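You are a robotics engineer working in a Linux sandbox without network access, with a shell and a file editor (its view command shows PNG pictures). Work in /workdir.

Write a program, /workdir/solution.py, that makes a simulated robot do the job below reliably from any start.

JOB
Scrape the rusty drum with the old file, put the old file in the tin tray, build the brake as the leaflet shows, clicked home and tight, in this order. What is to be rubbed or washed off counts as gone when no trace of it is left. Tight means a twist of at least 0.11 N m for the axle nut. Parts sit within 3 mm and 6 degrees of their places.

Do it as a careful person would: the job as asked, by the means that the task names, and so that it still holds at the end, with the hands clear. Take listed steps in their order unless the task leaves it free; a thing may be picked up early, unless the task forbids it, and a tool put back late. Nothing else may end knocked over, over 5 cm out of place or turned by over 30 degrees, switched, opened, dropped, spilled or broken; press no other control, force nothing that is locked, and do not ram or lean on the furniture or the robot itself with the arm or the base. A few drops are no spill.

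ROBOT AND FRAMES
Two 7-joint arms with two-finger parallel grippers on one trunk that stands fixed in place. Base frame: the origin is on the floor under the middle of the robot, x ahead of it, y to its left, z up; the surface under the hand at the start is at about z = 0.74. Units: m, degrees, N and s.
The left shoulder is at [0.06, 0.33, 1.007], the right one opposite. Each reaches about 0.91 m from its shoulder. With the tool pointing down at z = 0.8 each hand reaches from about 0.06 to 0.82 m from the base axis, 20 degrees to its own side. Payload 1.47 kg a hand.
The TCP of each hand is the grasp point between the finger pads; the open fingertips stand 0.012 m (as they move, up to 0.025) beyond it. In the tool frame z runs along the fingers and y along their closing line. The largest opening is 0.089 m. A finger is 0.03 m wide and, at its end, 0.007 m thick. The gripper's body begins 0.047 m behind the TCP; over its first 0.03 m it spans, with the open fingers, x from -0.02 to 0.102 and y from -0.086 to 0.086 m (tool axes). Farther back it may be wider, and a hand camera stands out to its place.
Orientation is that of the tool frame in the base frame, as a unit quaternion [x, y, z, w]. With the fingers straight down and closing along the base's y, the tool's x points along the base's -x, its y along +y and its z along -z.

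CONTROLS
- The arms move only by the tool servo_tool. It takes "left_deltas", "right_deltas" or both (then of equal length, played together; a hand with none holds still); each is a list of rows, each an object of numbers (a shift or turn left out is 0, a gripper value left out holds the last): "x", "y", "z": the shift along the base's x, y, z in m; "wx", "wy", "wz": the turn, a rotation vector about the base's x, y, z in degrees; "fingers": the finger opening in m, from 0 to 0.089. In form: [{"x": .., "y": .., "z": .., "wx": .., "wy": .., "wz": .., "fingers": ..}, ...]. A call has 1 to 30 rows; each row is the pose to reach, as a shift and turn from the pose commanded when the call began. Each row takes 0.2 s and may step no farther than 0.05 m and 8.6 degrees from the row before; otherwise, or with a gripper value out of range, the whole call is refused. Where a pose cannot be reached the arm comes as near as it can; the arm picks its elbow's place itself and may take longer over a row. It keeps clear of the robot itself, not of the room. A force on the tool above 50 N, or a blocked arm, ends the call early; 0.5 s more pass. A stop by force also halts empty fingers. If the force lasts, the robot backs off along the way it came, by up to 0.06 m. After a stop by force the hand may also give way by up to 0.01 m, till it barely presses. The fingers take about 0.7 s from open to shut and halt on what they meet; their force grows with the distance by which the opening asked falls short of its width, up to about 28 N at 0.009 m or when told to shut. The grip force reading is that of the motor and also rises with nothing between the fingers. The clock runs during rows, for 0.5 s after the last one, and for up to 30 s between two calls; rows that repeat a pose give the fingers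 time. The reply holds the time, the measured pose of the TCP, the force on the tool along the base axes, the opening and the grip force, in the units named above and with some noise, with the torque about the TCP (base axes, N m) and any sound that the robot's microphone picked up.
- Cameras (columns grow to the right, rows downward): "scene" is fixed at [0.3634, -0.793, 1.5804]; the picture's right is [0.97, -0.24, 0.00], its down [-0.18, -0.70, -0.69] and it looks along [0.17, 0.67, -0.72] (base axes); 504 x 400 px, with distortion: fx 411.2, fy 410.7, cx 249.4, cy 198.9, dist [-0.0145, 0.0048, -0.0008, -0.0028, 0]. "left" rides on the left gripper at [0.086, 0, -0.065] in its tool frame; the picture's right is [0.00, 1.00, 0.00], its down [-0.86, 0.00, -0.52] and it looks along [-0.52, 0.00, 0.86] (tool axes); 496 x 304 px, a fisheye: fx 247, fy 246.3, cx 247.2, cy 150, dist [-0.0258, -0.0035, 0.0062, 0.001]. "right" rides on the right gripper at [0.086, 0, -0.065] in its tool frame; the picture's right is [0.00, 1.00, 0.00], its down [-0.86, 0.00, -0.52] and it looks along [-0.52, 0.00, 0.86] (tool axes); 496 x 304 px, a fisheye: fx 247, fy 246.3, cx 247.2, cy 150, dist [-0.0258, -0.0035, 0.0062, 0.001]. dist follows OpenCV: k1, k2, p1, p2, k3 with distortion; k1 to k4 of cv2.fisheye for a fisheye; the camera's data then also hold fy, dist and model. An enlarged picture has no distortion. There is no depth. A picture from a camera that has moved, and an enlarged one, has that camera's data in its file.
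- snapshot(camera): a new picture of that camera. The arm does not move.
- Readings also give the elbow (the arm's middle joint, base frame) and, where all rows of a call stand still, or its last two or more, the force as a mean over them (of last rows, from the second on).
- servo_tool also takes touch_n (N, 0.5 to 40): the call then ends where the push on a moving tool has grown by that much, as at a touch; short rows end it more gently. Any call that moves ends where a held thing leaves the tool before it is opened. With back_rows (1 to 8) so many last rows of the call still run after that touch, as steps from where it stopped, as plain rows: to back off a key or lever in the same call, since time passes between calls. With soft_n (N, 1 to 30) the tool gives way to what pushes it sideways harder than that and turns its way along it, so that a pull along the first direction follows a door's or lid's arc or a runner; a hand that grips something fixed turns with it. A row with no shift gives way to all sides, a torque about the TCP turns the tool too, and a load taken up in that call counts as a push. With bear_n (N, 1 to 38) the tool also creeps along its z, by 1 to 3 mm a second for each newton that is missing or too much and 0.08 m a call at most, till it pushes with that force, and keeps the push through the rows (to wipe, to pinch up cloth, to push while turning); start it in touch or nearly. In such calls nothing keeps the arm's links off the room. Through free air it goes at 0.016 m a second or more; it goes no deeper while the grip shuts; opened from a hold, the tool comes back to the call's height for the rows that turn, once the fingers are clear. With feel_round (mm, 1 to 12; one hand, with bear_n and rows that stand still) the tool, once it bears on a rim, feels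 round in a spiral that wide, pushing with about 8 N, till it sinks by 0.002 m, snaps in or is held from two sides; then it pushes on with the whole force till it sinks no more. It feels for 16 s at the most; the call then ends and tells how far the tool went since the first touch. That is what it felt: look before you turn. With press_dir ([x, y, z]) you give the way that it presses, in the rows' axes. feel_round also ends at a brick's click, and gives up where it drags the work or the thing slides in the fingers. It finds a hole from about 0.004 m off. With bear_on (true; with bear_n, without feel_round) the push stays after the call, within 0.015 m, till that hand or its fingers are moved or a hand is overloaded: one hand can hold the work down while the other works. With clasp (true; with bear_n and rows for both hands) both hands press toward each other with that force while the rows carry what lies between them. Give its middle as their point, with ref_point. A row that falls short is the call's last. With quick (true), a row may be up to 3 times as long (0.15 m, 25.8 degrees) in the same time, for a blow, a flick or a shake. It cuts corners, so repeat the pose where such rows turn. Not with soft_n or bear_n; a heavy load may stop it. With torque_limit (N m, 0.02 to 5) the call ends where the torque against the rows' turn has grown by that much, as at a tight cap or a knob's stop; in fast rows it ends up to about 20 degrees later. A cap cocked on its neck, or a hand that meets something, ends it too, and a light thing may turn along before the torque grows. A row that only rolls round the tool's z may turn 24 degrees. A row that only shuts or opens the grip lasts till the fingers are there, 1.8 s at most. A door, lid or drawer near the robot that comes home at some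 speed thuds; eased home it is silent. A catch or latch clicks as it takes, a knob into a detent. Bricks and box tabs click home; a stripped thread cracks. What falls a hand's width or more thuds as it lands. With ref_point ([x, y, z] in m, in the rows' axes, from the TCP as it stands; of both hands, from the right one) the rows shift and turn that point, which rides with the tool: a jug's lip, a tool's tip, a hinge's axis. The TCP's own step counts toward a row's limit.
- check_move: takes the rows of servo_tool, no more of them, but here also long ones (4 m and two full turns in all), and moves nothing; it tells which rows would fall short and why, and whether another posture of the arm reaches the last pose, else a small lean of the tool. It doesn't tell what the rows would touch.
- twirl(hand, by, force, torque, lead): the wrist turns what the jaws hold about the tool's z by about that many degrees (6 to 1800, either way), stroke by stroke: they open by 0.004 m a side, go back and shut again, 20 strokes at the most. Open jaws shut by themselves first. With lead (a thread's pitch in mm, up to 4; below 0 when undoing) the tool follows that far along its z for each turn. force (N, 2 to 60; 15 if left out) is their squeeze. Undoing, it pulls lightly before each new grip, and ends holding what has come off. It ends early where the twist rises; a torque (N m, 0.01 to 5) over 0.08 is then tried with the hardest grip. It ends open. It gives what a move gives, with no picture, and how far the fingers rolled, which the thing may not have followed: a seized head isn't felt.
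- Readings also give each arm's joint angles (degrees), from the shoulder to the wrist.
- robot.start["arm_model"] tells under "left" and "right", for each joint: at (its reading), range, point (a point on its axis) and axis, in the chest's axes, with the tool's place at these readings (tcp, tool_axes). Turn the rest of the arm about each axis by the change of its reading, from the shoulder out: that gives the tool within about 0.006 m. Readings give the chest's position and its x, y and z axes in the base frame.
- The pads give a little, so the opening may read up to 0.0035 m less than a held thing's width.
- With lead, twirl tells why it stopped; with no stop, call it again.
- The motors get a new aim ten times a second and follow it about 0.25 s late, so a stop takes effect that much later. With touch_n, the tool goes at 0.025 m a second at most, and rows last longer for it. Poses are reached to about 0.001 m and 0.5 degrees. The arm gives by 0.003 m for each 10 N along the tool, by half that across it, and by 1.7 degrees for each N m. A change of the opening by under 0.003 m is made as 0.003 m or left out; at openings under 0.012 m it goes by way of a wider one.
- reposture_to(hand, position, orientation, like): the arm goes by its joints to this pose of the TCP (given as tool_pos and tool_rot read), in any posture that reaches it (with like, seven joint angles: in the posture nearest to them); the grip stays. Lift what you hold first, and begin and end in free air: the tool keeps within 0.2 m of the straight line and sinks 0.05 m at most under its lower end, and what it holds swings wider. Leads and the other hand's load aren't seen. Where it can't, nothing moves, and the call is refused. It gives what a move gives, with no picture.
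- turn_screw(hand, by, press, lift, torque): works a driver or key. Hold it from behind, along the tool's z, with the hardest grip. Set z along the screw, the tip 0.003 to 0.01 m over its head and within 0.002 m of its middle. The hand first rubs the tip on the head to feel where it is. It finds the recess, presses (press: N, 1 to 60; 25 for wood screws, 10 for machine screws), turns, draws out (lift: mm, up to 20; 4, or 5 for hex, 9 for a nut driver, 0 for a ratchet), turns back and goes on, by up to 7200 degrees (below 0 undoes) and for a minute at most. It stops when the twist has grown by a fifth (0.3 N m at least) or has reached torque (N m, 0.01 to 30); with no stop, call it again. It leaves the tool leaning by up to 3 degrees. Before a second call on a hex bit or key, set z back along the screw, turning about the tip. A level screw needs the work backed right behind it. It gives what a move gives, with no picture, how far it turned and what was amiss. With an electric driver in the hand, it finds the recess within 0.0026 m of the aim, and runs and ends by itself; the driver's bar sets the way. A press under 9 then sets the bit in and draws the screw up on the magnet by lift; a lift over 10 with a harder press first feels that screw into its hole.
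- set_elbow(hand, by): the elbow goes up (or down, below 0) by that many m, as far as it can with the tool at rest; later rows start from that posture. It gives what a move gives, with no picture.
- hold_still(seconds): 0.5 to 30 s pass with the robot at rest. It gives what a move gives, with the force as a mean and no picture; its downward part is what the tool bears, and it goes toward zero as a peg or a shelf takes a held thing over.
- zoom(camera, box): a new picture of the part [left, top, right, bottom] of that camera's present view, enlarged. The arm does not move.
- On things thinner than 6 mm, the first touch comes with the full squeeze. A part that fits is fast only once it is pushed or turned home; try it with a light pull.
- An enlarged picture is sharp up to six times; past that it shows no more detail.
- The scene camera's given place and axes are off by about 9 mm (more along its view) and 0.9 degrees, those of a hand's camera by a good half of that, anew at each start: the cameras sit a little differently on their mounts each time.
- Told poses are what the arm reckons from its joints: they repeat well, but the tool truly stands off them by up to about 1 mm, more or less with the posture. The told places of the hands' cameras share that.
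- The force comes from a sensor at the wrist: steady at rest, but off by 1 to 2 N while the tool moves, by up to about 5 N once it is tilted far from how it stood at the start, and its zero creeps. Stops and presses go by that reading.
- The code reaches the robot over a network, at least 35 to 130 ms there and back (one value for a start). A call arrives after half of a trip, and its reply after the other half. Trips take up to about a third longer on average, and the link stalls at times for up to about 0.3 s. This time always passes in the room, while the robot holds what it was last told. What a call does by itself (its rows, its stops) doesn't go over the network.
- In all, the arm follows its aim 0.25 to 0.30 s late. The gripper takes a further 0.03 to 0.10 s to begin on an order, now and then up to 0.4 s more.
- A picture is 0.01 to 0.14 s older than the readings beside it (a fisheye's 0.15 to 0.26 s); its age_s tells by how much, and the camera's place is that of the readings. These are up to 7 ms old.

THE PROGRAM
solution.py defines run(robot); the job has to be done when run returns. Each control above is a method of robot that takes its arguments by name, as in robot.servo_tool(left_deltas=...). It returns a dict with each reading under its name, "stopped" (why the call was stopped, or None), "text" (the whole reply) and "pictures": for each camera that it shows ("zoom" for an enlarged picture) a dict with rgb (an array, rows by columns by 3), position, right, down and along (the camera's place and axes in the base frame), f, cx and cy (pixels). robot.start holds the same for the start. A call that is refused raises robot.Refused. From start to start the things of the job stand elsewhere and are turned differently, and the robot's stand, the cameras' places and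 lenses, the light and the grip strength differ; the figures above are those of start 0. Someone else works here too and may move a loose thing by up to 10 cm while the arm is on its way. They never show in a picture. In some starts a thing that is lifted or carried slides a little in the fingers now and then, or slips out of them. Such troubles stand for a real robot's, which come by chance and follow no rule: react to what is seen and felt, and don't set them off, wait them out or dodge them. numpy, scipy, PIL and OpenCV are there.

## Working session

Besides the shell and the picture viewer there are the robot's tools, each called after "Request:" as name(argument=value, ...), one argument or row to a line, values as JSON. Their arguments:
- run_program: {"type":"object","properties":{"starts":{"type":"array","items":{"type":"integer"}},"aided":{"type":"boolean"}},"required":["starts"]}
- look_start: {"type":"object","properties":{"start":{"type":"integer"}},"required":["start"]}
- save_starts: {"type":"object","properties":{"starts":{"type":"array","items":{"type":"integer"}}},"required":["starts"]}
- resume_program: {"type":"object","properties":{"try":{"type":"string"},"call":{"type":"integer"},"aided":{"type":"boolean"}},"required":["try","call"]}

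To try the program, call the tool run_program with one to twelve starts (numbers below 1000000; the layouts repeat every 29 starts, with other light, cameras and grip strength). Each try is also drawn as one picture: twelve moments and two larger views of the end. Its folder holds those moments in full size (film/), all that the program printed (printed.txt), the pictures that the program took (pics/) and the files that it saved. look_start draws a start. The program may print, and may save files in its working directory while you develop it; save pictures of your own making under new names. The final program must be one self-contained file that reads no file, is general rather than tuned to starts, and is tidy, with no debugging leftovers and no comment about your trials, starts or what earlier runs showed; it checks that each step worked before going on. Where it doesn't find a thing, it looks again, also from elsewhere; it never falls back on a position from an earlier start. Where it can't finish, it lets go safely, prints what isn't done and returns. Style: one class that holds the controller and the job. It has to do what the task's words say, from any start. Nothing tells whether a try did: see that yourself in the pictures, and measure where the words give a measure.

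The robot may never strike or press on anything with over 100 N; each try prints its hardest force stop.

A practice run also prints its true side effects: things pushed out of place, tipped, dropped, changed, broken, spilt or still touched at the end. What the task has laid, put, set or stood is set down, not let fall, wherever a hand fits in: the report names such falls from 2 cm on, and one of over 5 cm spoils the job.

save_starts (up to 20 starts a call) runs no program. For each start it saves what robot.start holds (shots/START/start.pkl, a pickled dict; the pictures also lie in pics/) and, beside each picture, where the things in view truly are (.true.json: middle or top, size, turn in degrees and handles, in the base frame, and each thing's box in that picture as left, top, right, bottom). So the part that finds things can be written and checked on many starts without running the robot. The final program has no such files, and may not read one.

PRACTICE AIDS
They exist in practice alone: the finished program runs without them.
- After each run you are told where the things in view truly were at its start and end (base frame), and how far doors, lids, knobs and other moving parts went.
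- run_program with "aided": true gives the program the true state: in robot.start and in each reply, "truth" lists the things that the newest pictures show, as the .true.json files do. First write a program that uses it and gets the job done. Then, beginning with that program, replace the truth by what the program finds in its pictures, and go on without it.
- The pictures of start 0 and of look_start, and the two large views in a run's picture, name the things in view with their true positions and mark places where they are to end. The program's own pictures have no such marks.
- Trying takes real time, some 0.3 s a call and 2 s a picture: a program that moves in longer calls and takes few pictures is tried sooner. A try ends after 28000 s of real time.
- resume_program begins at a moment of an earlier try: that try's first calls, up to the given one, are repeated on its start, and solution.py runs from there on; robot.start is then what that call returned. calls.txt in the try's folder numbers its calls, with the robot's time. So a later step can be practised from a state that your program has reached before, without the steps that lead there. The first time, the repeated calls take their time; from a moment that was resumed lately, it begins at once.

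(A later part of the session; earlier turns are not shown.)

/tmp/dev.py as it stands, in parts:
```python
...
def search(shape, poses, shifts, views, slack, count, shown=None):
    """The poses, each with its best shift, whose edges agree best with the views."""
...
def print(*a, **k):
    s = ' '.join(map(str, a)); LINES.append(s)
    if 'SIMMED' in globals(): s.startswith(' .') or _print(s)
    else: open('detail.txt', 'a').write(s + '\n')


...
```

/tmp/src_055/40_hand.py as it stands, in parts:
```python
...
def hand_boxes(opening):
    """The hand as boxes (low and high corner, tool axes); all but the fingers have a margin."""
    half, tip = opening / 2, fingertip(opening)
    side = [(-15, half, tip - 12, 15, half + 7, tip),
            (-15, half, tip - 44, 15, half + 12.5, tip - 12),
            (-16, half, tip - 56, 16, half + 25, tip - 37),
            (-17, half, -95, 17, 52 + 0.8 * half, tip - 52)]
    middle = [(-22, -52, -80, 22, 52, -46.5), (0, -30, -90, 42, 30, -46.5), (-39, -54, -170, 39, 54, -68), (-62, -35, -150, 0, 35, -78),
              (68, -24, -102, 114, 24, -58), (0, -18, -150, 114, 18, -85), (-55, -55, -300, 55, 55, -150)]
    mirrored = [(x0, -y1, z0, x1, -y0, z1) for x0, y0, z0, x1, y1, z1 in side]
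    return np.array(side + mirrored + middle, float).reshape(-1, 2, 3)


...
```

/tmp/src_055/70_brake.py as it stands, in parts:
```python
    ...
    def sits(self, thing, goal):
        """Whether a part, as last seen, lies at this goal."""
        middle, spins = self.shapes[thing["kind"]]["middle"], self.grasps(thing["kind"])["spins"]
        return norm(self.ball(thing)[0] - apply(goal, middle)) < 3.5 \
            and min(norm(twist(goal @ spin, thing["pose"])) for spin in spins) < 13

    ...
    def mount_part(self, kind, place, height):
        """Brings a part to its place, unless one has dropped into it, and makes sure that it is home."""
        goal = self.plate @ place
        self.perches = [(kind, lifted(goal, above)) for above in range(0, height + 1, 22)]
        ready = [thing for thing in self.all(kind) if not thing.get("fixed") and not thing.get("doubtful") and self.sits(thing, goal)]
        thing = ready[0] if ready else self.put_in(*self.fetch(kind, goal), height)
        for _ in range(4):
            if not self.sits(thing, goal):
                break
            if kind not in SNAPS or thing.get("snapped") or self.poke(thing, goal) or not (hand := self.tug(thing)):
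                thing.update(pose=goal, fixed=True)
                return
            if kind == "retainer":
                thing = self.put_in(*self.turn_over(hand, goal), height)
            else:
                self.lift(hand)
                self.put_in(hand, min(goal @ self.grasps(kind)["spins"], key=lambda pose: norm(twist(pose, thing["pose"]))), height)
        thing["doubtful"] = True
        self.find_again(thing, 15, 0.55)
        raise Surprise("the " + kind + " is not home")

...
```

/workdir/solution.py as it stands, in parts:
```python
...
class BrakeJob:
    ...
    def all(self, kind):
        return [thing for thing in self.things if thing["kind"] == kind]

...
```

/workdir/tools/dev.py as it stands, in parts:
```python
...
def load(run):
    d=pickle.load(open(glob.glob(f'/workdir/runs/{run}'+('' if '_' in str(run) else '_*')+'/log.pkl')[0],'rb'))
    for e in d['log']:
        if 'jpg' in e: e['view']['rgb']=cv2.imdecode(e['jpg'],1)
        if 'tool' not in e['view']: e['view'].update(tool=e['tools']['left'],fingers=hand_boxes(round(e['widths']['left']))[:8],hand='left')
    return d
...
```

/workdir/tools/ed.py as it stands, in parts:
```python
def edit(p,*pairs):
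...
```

```bash
cd /workdir && python3 - <<'E'
exec(open('/workdir/tools/ed.py').read())
edit('src/40_hand.py',('''(-39, -54, -170, 39, 54, -68), (-62, -35, -150, 0, 35, -78),
              (68, -24, -102, 114, 24, -58), (0, -18, -150, 114, 18, -85), (-55, -55, -300, 55, 55, -150)]''','''(-39, -54, -170, 39, 54, -68),
              (-62, -35, -150, 0, 35, -78), (68, -24, -102, 114, 24, -58), (0, -18, -150, 114, 18, -85),
              (-55, -55, -300, 55, 55, -150)]'''))
edit('src/70_brake.py',('''        ready = [thing for thing in self.all(kind) if not thing.get("fixed") and not thing.get("doubtful") and self.sits(thing, goal)]
''','''        ready = [thing for thing in self.all(kind)
                 if not thing.get("fixed") and not thing.get("doubtful") and self.sits(thing, goal)]
'''))
E
tools/build.sh && diff /tmp/solution_055.py solution.py; cp solution.py /tmp/solution_057.py; cp -r src /tmp/src_057
```

```text
2444 solution.py
643,644c643,645
<     middle = [(-22, -52, -80, 22, 52, -46.5), (0, -30, -90, 42, 30, -46.5), (-39, -54, -170, 39, 54, -68), (-62, -35, -150, 0, 35, -78),
<               (68, -24, -102, 114, 24, -58), (0, -18, -150, 114, 18, -85), (-55, -55, -300, 55, 55, -150)]
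---
>     middle = [(-22, -52, -80, 22, 52, -46.5), (0, -30, -90, 42, 30, -46.5), (-39, -54, -170, 39, 54, -68),
>               (-62, -35, -150, 0, 35, -78), (68, -24, -102, 114, 24, -58), (0, -18, -150, 114, 18, -85),
>               (-55, -55, -300, 55, 55, -150)]
1123c1124,1127
<         """Takes the hand to the goal: straight up, by its joints through free air, and straight down."""
---
>         """Takes the hand to the goal: straight up, by its joints through free air, and straight down.
> 
>         The arm picks its own posture as it rises, so the way is checked again from there.
>         """
1131,1132c1135,1138
<         def airy(pose):
<             return self.room(pose, boxes, points, MARGIN + 1) > MARGIN and self.above(pose, boxes) > HEADROOM - 5
---
>         def airy(begin, end):
>             steps = np.linspace(begin, end, 3 + int(np.abs(end - begin) @ [4, 4, 2, 3, 2, 2, 1] / 6))
>             return all(self.room(pose, boxes, points, MARGIN + 1) > MARGIN and self.above(pose, boxes) > HEADROOM - 5
>                        for pose in (forward(arm, joints)[0] for joints in steps))
1139c1145
<             if up is None or down is None:
---
>             if up is None or down is None or not airy(begin, end):
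1141,1145c1147,1152
<             steps = np.linspace(begin, end, 3 + int(np.abs(end - begin) @ [4, 4, 2, 3, 2, 2, 1] / 6))
<             if not all(airy(forward(arm, joints)[0]) for joints in steps):
<                 continue
<             if up is not start and self.move(hand, up):
<                 raise Surprise("the hand was stopped as it rose")
---
>             if up is not start:
>                 if self.move(hand, up):
>                     raise Surprise("the hand was stopped as it rose")
>                 start, begin = self.tool(hand), self.joints(hand)
>                 if not airy(begin, end):
>                     continue
2330c2337,2338
<         ready = [thing for thing in self.all(kind) if not thing.get("fixed") and not thing.get("doubtful") and self.sits(thing, goal)]
---
>         ready = [thing for thing in self.all(kind)
>                  if not thing.get("fixed") and not thing.get("doubtful") and self.sits(thing, goal)]
```

Request:
run_program(
  starts=[157,160,161,162,163,173,179,166],
)

```text
start 157: the program ran to its end; ended at 2500 s after 1377 calls; force stops 0; side effects: none; picture: runs/058_start157/film.png
truly, at the start (base frame, m): old file middle [0.315, 0.045, 0.752], turned -85.0 degrees; rusty drum middle [0.554, -0.203, 0.776], turned 11.0 degrees; tray top [0.348, -0.262, 0.744], turned -95.0 degrees; new brake shoe middle [0.39, 0.22, 0.755], turned -179.0 degrees; hold-down spring middle [0.422, 0.414, 0.759], turned 55.0 degrees; wheel bearing middle [0.728, 0.315, 0.746], turned 92.0 degrees; new brake shoe middle [0.659, 0.08, 0.755], turned 176.0 degrees; hold-down spring middle [0.503, 0.448, 0.759], turned 83.0 degrees; wheel bearing middle [0.619, 0.593, 0.746], turned 67.0 degrees; bearing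 spacer middle [0.549, 0.381, 0.772], turned 156.0 degrees; wheel cylinder middle [0.49, 0.577, 0.751], turned -164.0 degrees; return spring middle [0.341, 0.371, 0.757], turned 51.0 degrees; spring retainer middle [0.476, 0.224, 0.744], turned -145.0 degrees; return spring middle [0.439, 0.505, 0.757], turned -103.0 degrees; spring retainer middle [0.266, 0.308, 0.744], turned 166.0 degrees; axle nut middle [0.26, 0.389, 0.746], turned 113.0 degrees
truly, at the end (base frame, m): old file middle [0.349, -0.254, 0.756], turned -95.0 degrees; rusty drum middle [0.513, 0.04, 0.839], turned -49.0 degrees; tray top [0.348, -0.262, 0.744], turned -95.0 degrees; new brake shoe middle [0.512, 0.097, 0.815], turned 90.0 degrees; hold-down spring middle [0.514, -0.028, 0.823], turned 122.0 degrees; wheel bearing middle [0.513, 0.04, 0.87], turned 44.0 degrees; new brake shoe middle [0.514, -0.017, 0.815], turned -90.0 degrees; hold-down spring middle [0.514, 0.108, 0.823], turned -23.0 degrees; wheel bearing middle [0.513, 0.04, 0.818], turned -44.0 degrees; bearing spacer middle [0.513, 0.04, 0.844], turned 110.0 degrees; wheel cylinder middle [0.579, 0.04, 0.814], turned 90.0 degrees; return spring middle [0.473, 0.04, 0.817], turned 91.0 degrees; spring retainer middle [0.513, 0.109, 0.835], turned -143.0 degrees; return spring middle [0.553, 0.04, 0.817], turned 90.0 degrees; spring retainer middle [0.513, -0.029, 0.835], turned 141.0 degrees; axle nut middle [0.513, 0.04, 0.882], turned 90.0 degrees
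Looking again: a thing slipped out of the fingers
Looking again: a thing slipped out of the fingers
Done.

start 160: the program ran to its end; ended at 2363 s after 1312 calls; force stops 0; side effects: none; picture: runs/058_start160/film.png
truly, at the start (base frame, m): old file middle [0.317, 0.045, 0.752], turned 90.0 degrees; rusty drum middle [0.584, -0.345, 0.776], turned 57.0 degrees; tray top [0.326, -0.347, 0.744], turned -84.0 degrees; new brake shoe middle [0.445, 0.141, 0.755], turned 96.0 degrees; hold-down spring middle [0.721, 0.326, 0.747], turned 137.0 degrees; wheel bearing middle [0.698, 0.123, 0.746], turned 128.0 degrees; new brake shoe middle [0.665, -0.106, 0.755], turned 168.0 degrees; hold-down spring middle [0.455, 0.2, 0.746], turned 179.0 degrees; wheel bearing middle [0.51, 0.321, 0.758], turned -96.0 degrees; bearing spacer middle [0.461, 0.265, 0.772], turned 54.0 degrees; wheel cylinder middle [0.292, 0.244, 0.751], turned 123.0 degrees; return spring middle [0.52, 0.492, 0.745], turned -151.0 degrees; spring retainer middle [0.771, 0.434, 0.744], turned 163.0 degrees; return spring middle [0.575, 0.1, 0.745], turned 101.0 degrees; spring retainer middle [0.762, 0.243, 0.744], turned 57.0 degrees; axle nut middle [0.594, 0.356, 0.758], turned -174.0 degrees
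truly, at the end (base frame, m): old file middle [0.327, -0.34, 0.756], turned -84.0 degrees; rusty drum middle [0.513, -0.06, 0.839], turned -53.0 degrees; tray top [0.326, -0.346, 0.744], turned -84.0 degrees; new brake shoe middle [0.514, -0.003, 0.815], turned 90.0 degrees; wheel bearing middle [0.513, -0.06, 0.87], turned 89.0 degrees; new brake shoe middle [0.512, -0.118, 0.815], turned -90.0 degrees; wheel bearing middle [0.513, -0.06, 0.818], turned -76.0 degrees; bearing spacer middle [0.513, -0.06, 0.844], turned 16.0 degrees; wheel cylinder middle [0.579, -0.06, 0.814], turned -90.0 degrees; return spring middle [0.473, -0.06, 0.817], turned -90.0 degrees; return spring middle [0.553, -0.06, 0.817], turned 89.0 degrees; axle nut middle [0.513, -0.06, 0.882], turned 151.0 degrees; grease cap middle [0.513, -0.06, 0.882], turned 63.0 degrees; tin tray middle [0.326, -0.346, 0.75], turned -84.0 degrees
Looking again: a thing slipped out of the fingers
Done.

start 161: the program ran to its end; ended at 2274 s after 1175 calls; force stops 0; side effects: none; picture: runs/058_start161/film.png
truly, at the start (base frame, m): old file middle [0.374, 0.066, 0.752], turned -107.0 degrees; rusty drum middle [0.674, -0.374, 0.776], turned 30.0 degrees; tray top [0.426, -0.358, 0.744], turned -84.0 degrees; new brake shoe middle [0.525, 0.082, 0.755], turned 96.0 degrees; wheel bearing middle [0.9, 0.324, 0.746], turned -166.0 degrees; new brake shoe middle [0.738, 0.053, 0.755], turned -178.0 degrees; wheel bearing middle [0.685, 0.223, 0.758], turned -114.0 degrees; bearing spacer middle [0.632, 0.411, 0.76], turned -56.0 degrees; wheel cylinder middle [0.522, 0.182, 0.763], turned -69.0 degrees; return spring middle [0.483, 0.32, 0.757], turned -92.0 degrees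; return spring middle [0.411, 0.228, 0.759], turned 175.0 degrees; spring retainer middle [0.376, 0.265, 0.744], turned -105.0 degrees; axle nut middle [0.447, -0.101, 0.746], turned 29.0 degrees; grease cap middle [0.652, 0.09, 0.758], turned 174.0 degrees
truly, at the end (base frame, m): old file middle [0.424, -0.355, 0.756], turned -84.0 degrees; rusty drum middle [0.61, -0.515, 0.776], turned -44.0 degrees; tray top [0.426, -0.358, 0.744], turned -84.0 degrees; new brake shoe middle [0.613, -0.052, 0.815], turned 90.0 degrees; hold-down spring middle [0.453, 0.388, 0.747], turned -64.0 degrees; wheel bearing middle [0.9, 0.324, 0.746], turned -166.0 degrees; new brake shoe middle [0.613, -0.167, 0.815], turned -88.0 degrees; hold-down spring middle [0.533, 0.32, 0.759], turned 170.0 degrees; wheel bearing middle [0.685, 0.223, 0.758], turned -114.0 degrees; bearing spacer middle [0.632, 0.411, 0.76], turned -56.0 degrees; wheel cylinder middle [0.679, -0.11, 0.814], turned -90.0 degrees; return spring middle [0.645, -0.104, 0.818], turned 90.0 degrees; spring retainer middle [0.564, 0.237, 0.756], turned -87.0 degrees; return spring middle [0.411, 0.228, 0.759], turned 175.0 degrees; spring retainer middle [0.376, 0.265, 0.744], turned -105.0 degrees; axle nut middle [0.447, -0.101, 0.746], turned 29.0 degrees
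Looking again: the drum is not where it was
Looking again: a thing slipped out of the fingers
Looking again: the spring cannot be reached
Looking again: the spring cannot be reached
Looking again: the spring cannot be reached
Looking again: the spring cannot be reached
Looking again: the spring cannot be reached
Looking again: the spring cannot be reached
Looking again: the spring cannot be reached
Looking again: the spring cannot be reached
Stopped, because it went wrong too often
Not done: fitting the spring, fitting the spring, fitting the coil, fitting the coil, fitting the retainer, fitting the retainer, fitting the bearing, fitting the spacer, fitting the drum, fitting the bearing, fitting the nut, fitting the cap

start 162: the program ran to its end; ended at 2591 s after 1505 calls; force stops 0; side effects: none; picture: runs/058_start162/film.png
truly, at the start (base frame, m): old file middle [0.363, 0.046, 0.752], turned -114.0 degrees; rusty drum middle [0.576, -0.287, 0.776], turned 38.0 degrees; tray top [0.337, -0.294, 0.744], turned -77.0 degrees; new brake shoe middle [0.319, 0.239, 0.755], turned 115.0 degrees; hold-down spring middle [0.444, 0.389, 0.759], turned 15.0 degrees; wheel bearing middle [0.669, 0.598, 0.746], turned 89.0 degrees; new brake shoe middle [0.538, 0.195, 0.755], turned 96.0 degrees; hold-down spring middle [0.347, 0.528, 0.759], turned 112.0 degrees; wheel bearing middle [0.536, 0.355, 0.758], turned -124.0 degrees; bearing spacer middle [0.466, 0.579, 0.76], turned -48.0 degrees; wheel cylinder middle [0.704, 0.341, 0.751], turned -95.0 degrees; return spring middle [0.302, 0.428, 0.745], turned -98.0 degrees; spring retainer middle [0.62, 0.339, 0.756], turned -9.0 degrees; return spring middle [0.527, 0.482, 0.757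], turned 130.0 degrees; spring retainer middle [0.252, 0.481, 0.744], turned -161.0 degrees; axle nut middle [0.37, 0.395, 0.758], turned -109.0 degrees
truly, at the end (base frame, m): old file middle [0.334, -0.287, 0.755], turned -78.0 degrees; rusty drum middle [0.513, 0.04, 0.839], turned -43.0 degrees; tray top [0.337, -0.294, 0.744], turned -77.0 degrees; new brake shoe middle [0.513, -0.018, 0.815], turned -90.0 degrees; wheel bearing middle [0.513, 0.04, 0.87], turned 44.0 degrees; new brake shoe middle [0.514, 0.097, 0.815], turned 90.0 degrees; hold-down spring middle [0.513, -0.03, 0.823], turned -56.0 degrees; wheel bearing middle [0.513, 0.04, 0.818], turned -149.0 degrees; bearing spacer middle [0.513, 0.04, 0.844], turned -102.0 degrees; wheel cylinder middle [0.579, 0.04, 0.814], turned -90.0 degrees; return spring middle [0.553, 0.04, 0.817], turned 89.0 degrees; return spring middle [0.473, 0.04, 0.817], turned 90.0 degrees; spring retainer middle [0.513, -0.029, 0.835], turned 84.0 degrees; axle nut middle [0.513, 0.04, 0.882], turned 90.0 degrees; grease cap middle [0.513, 0.04, 0.882], turned 94.0 degrees; tin tray middle [0.337, -0.294, 0.75], turned -77.0 degrees
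Looking again: a thing slipped out of the fingers
Looking again: a thing slipped out of the fingers
Looking again: the spring is not where it was
Done.

start 163: the program ran to its end; ended at 2995 s after 1635 calls; force stops 0; side effects: none; picture: runs/058_start163/film.png
truly, at the start (base frame, m): old file middle [0.317, 0.108, 0.752], turned 90.0 degrees; rusty drum middle [0.57, -0.367, 0.776], turned 8.0 degrees; tray top [0.348, -0.423, 0.744], turned -92.0 degrees; new brake shoe middle [0.413, 0.015, 0.755], turned 144.0 degrees; hold-down spring middle [0.669, 0.291, 0.759], turned -67.0 degrees; wheel bearing middle [0.611, 0.453, 0.746], turned 25.0 degrees; new brake shoe middle [0.653, 0.073, 0.755], turned 90.0 degrees; hold-down spring middle [0.517, 0.228, 0.759], turned -103.0 degrees; wheel bearing middle [0.528, 0.107, 0.746], turned 75.0 degrees; bearing spacer middle [0.719, 0.392, 0.76], turned 15.0 degrees; wheel cylinder middle [0.715, -0.004, 0.751], turned 165.0 degrees; return spring middle [0.608, 0.222, 0.757], turned 2.0 degrees; spring retainer middle [0.787, -0.03, 0.744], turned 41.0 degrees; return spring middle [0.343, 0.276, 0.745], turned -85.0 degrees; spring retainer middle [0.545, 0.418, 0.744], turned 57.0 degrees; axle nut middle [0.591, 0.004, 0.746], turned 120.0 degrees
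truly, at the end (base frame, m): old file middle [0.344, -0.411, 0.756], turned -92.0 degrees; rusty drum middle [0.563, -0.11, 0.839], turned -47.0 degrees; tray top [0.342, -0.422, 0.744], turned -91.0 degrees; new brake shoe middle [0.563, -0.167, 0.815], turned -91.0 degrees; wheel bearing middle [0.563, -0.11, 0.87], turned -31.0 degrees; new brake shoe middle [0.563, -0.052, 0.815], turned 90.0 degrees; wheel bearing middle [0.563, -0.11, 0.818], turned -55.0 degrees; bearing spacer middle [0.563, -0.11, 0.844], turned -57.0 degrees; wheel cylinder middle [0.629, -0.11, 0.814], turned 90.0 degrees; return spring middle [0.603, -0.11, 0.817], turned 90.0 degrees; return spring middle [0.523, -0.11, 0.817], turned 90.0 degrees; axle nut middle [0.563, -0.11, 0.882], turned 30.0 degrees; grease cap middle [0.563, -0.11, 0.882], turned -170.0 degrees; tin tray middle [0.342, -0.422, 0.75], turned -91.0 degrees
Looking again: the spacer does not go in
Looking again: a thing slipped out of the fingers
Done.

start 173: the program ran to its end; ended at 3433 s after 1757 calls; force stops 0; side effects: none; picture: runs/058_start173/film.png
truly, at the start (base frame, m): old file middle [0.464, -0.023, 0.752], turned -117.0 degrees; rusty drum middle [0.676, -0.287, 0.776], turned -5.0 degrees; tray top [0.43, -0.349, 0.744], turned -88.0 degrees; new brake shoe middle [0.502, 0.146, 0.755], turned 90.0 degrees; hold-down spring middle [0.578, 0.491, 0.747], turned 179.0 degrees; wheel bearing middle [0.457, 0.456, 0.758], turned -160.0 degrees; new brake shoe middle [0.694, 0.159, 0.755], turned 86.0 degrees; hold-down spring middle [0.614, 0.339, 0.759], turned 74.0 degrees; wheel bearing middle [0.56, 0.227, 0.746], turned 146.0 degrees; bearing spacer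 middle [0.381, 0.272, 0.752], turned 90.0 degrees; wheel cylinder middle [0.794, 0.481, 0.751], turned 52.0 degrees; return spring middle [0.369, 0.155, 0.745], turned -94.0 degrees; spring retainer middle [0.862, 0.469, 0.744], turned -167.0 degrees; return spring middle [0.677, 0.241, 0.745], turned -16.0 degrees; spring retainer middle [0.727, 0.312, 0.756], turned 138.0 degrees; axle nut middle [0.79, -0.017, 0.746], turned 157.0 degrees
truly, at the end (base frame, m): 
Looking again: a thing slipped out of the fingers
Looking again: a thing slipped out of the fingers
Looking again: a thing slipped out of the fingers
Looking again: the retainer cannot be reached
Looking again: the retainer cannot be reached
Looking again: the retainer cannot be reached
Looking again: the retainer cannot be reached
Looking again: the retainer cannot be reached
Looking again: the retainer cannot be reached
Looking again: the retainer cannot be reached
Looking again: the retainer cannot be reached
Stopped, because it went wrong too often
Not done: fitting the retainer, fitting the bearing, fitting the spacer, fitting the drum, fitting the bearing, fitting the nut, fitting the cap

start 179: the program ran to its end; ended at 2635 s after 1486 calls; force stops 0; side effects: none; picture: runs/058_start179/film.png
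truly, at the start (base frame, m): old file middle [0.412, -0.131, 0.752], turned -81.0 degrees; rusty drum middle [0.644, -0.377, 0.776], turned -20.0 degrees; tray top [0.411, -0.459, 0.744], turned -97.0 degrees; new brake shoe middle [0.402, 0.119, 0.755], turned -146.0 degrees; hold-down spring middle [0.785, 0.366, 0.747], turned 120.0 degrees; wheel bearing middle [0.642, 0.478, 0.746], turned 153.0 degrees; new brake shoe middle [0.755, 0.016, 0.755], turned -154.0 degrees; hold-down spring middle [0.575, 0.407, 0.747], turned 118.0 degrees; wheel bearing middle [0.637, 0.336, 0.758], turned 167.0 degrees; bearing spacer middle [0.424, 0.279, 0.772], turned -117.0 degrees; wheel cylinder middle [0.603, 0.252, 0.763], turned -58.0 degrees; return spring middle [0.704, 0.206, 0.757], turned 13.0 degrees; spring retainer middle [0.368, 0.263, 0.744], turned -23.0 degrees; return spring middle [0.75, 0.278, 0.757], turned 179.0 degrees; spring retainer middle [0.48, 0.276, 0.756], turned -111.0 degrees; axle nut middle [0.695, 0.353, 0.758], turned 180.0 degrees
truly, at the end (base frame, m): old file middle [0.412, -0.455, 0.756], turned -97.0 degrees; rusty drum middle [0.613, -0.11, 0.839], turned 29.0 degrees; tray top [0.411, -0.459, 0.744], turned -97.0 degrees; new brake shoe middle [0.613, -0.052, 0.815], turned 90.0 degrees; wheel bearing middle [0.613, -0.11, 0.87], turned 90.0 degrees; new brake shoe middle [0.613, -0.167, 0.815], turned -88.0 degrees; hold-down spring middle [0.614, -0.04, 0.823], turned 24.0 degrees; wheel bearing middle [0.613, -0.11, 0.818], turned 69.0 degrees; bearing spacer middle [0.613, -0.11, 0.844], turned 92.0 degrees; wheel cylinder middle [0.679, -0.11, 0.814], turned 90.0 degrees; return spring middle [0.653, -0.11, 0.817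], turned 90.0 degrees; spring retainer middle [0.613, -0.041, 0.835], turned -51.0 degrees; return spring middle [0.573, -0.11, 0.817], turned -90.0 degrees; spring retainer middle [0.613, -0.179, 0.835], turned -171.0 degrees; axle nut middle [0.613, -0.11, 0.882], turned 30.0 degrees; grease cap middle [0.613, -0.11, 0.882], turned -89.0 degrees
Looking again: a thing slipped out of the fingers
Done.

start 166: the program ran to its end; ended at 2698 s after 1458 calls; force stops 0; side effects: none; picture: runs/058_start166/film.png
truly, at the start (base frame, m): old file middle [0.34, 0.018, 0.752], turned -92.0 degrees; rusty drum middle [0.635, -0.173, 0.776], turned 85.0 degrees; tray top [0.432, -0.279, 0.744], turned -100.0 degrees; new brake shoe middle [0.445, 0.051, 0.755], turned -23.0 degrees; hold-down spring middle [0.621, 0.261, 0.747], turned 127.0 degrees; wheel bearing middle [0.674, 0.257, 0.746], turned -110.0 degrees; new brake shoe middle [0.901, 0.373, 0.755], turned 164.0 degrees; hold-down spring middle [0.739, 0.318, 0.747], turned 129.0 degrees; wheel bearing middle [0.552, 0.441, 0.758], turned -178.0 degrees; bearing spacer middle [0.656, 0.432, 0.772], turned -152.0 degrees; wheel cylinder middle [0.505, 0.198, 0.751], turned 156.0 degrees; return spring middle [0.341, 0.382, 0.745], turned -98.0 degrees; spring retainer middle [0.746, 0.579, 0.756], turned 146.0 degrees; return spring middle [0.488, 0.598, 0.745], turned 6.0 degrees; spring retainer middle [0.47, 0.412, 0.756], turned 24.0 degrees; axle nut middle [0.484, 0.516, 0.758], turned -130.0 degrees
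truly, at the end (base frame, m): old file middle [0.43, -0.283, 0.756], turned 80.0 degrees; rusty drum middle [0.613, 0.09, 0.839], turned -40.0 degrees; tray top [0.432, -0.279, 0.744], turned -100.0 degrees; new brake shoe middle [0.614, 0.147, 0.815], turned 90.0 degrees; wheel bearing middle [0.613, 0.09, 0.87], turned -144.0 degrees; new brake shoe middle [0.612, 0.032, 0.815], turned -90.0 degrees; wheel bearing middle [0.613, 0.09, 0.818], turned 8.0 degrees; bearing spacer middle [0.613, 0.089, 0.844], turned 173.0 degrees; wheel cylinder middle [0.679, 0.09, 0.814], turned 90.0 degrees; return spring middle [0.653, 0.09, 0.817], turned 90.0 degrees; return spring middle [0.573, 0.09, 0.817], turned 90.0 degrees; spring retainer middle [0.613, 0.159, 0.835], turned -10.0 degrees; axle nut middle [0.613, 0.09, 0.882], turned -150.0 degrees; grease cap middle [0.613, 0.09, 0.882], turned -88.0 degrees; tin tray middle [0.432, -0.279, 0.75], turned -100.0 degrees
Looking again: the shoe is not where it was
Done.
```

```bash
cd /workdir && python3 - <<'E'
import glob,re,cv2,numpy as np,json
ims=[]
for run in ('058_start161','058_start173'):
    zs=[int(l.split()[0]) for l in open(f'runs/{run}/calls.txt') if 'zoom' in l]
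    ps=sorted(glob.glob(f'runs/{run}/pics/*_zoom.png'),key=lambda p:int(re.search(r'(\d+)_zoom',p)[1]))
    for k in (-14,-13,-2,-1):
        im=cv2.resize(cv2.imread(ps[k]),(450,450),interpolation=cv2.INTER_AREA); cv2.putText(im,f'{run[-3:]}:{zs[k]}',(2,16),0,0.6,(0,255,255),1); ims.append(im); print(ps[k],json.load(open(ps[k][:-3]+'json')))
cv2.imwrite('view/a.png',np.vstack([np.hstack(ims[:4]),np.hstack(ims[4:])]))
E
```

```text
runs/058_start161/pics/1194_zoom.png {'position': [0.5828, 0.0361, 1.1696], 'right': [0.1526, -0.9883, 0.0014], 'down': [-0.9586, -0.1476, 0.2434], 'along': [-0.2403, -0.0385, -0.9699], 'f': 367.5, 'cx': 253.5, 'cy': 262.9, 'age_s': 0.211}
runs/058_start161/pics/1197_zoom.png {'position': [0.3999, -0.0938, 1.1571], 'right': [-0.3873, -0.8654, -0.3181], 'down': [-0.905, 0.4226, -0.0477], 'along': [0.1757, 0.2694, -0.9469], 'f': 366.4, 'cx': 252.2, 'cy': 263.3, 'age_s': 0.202}
runs/058_start161/pics/1233_zoom.png {'position': [0.6614, -0.0953, 0.9829], 'right': [0.3595, -0.9331, 0.0011], 'down': [-0.9046, -0.3482, 0.2457], 'along': [-0.2288, -0.0894, -0.9693], 'f': 512.2, 'cx': 262.6, 'cy': 331.0, 'age_s': 0.19}
runs/058_start161/pics/1238_zoom.png {'position': [0.7067, -0.1941, 0.9427], 'right': [-0.4427, -0.8152, -0.3735], 'down': [-0.757, 0.1165, 0.643], 'along': [-0.4806, 0.5673, -0.6686], 'f': 509.7, 'cx': 266.3, 'cy': 332.9, 'age_s': 0.211}
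runs/058_start173/pics/1782_zoom.png {'position': [0.6464, -0.2912, 1.1789], 'right': [0.0673, -0.9977, -0.0001], 'down': [-0.9977, -0.0673, -0.0162], 'along': [0.0161, 0.0012, -0.9998], 'f': 367.8, 'cx': 238.0, 'cy': 260.0, 'age_s': 0.191}
runs/058_start173/pics/1785_zoom.png {'position': [0.7789, -0.4252, 1.1415], 'right': [0.1721, -0.9179, -0.3574], 'down': [-0.9423, -0.2593, 0.2119], 'along': [-0.2871, 0.3003, -0.9096], 'f': 367.5, 'cx': 238.3, 'cy': 262.2, 'age_s': 0.161}
runs/058_start173/pics/1824_zoom.png {'position': [0.7385, 0.0287, 0.9671], 'right': [0.3182, -0.948, 0.0008], 'down': [-0.8263, -0.2769, 0.4905], 'along': [-0.4647, -0.1568, -0.8715], 'f': 854.2, 'cx': 266.8, 'cy': 502.2, 'age_s': 0.21}
runs/058_start173/pics/1829_zoom.png {'position': [0.6212, -0.0107, 0.9525], 'right': [-0.3222, 0.9467, 0.001], 'down': [0.6918, 0.2347, 0.6829], 'along': [0.6463, 0.2207, -0.7305], 'f': 859.0, 'cx': 266.2, 'cy': 503.6, 'age_s': 0.214}
```

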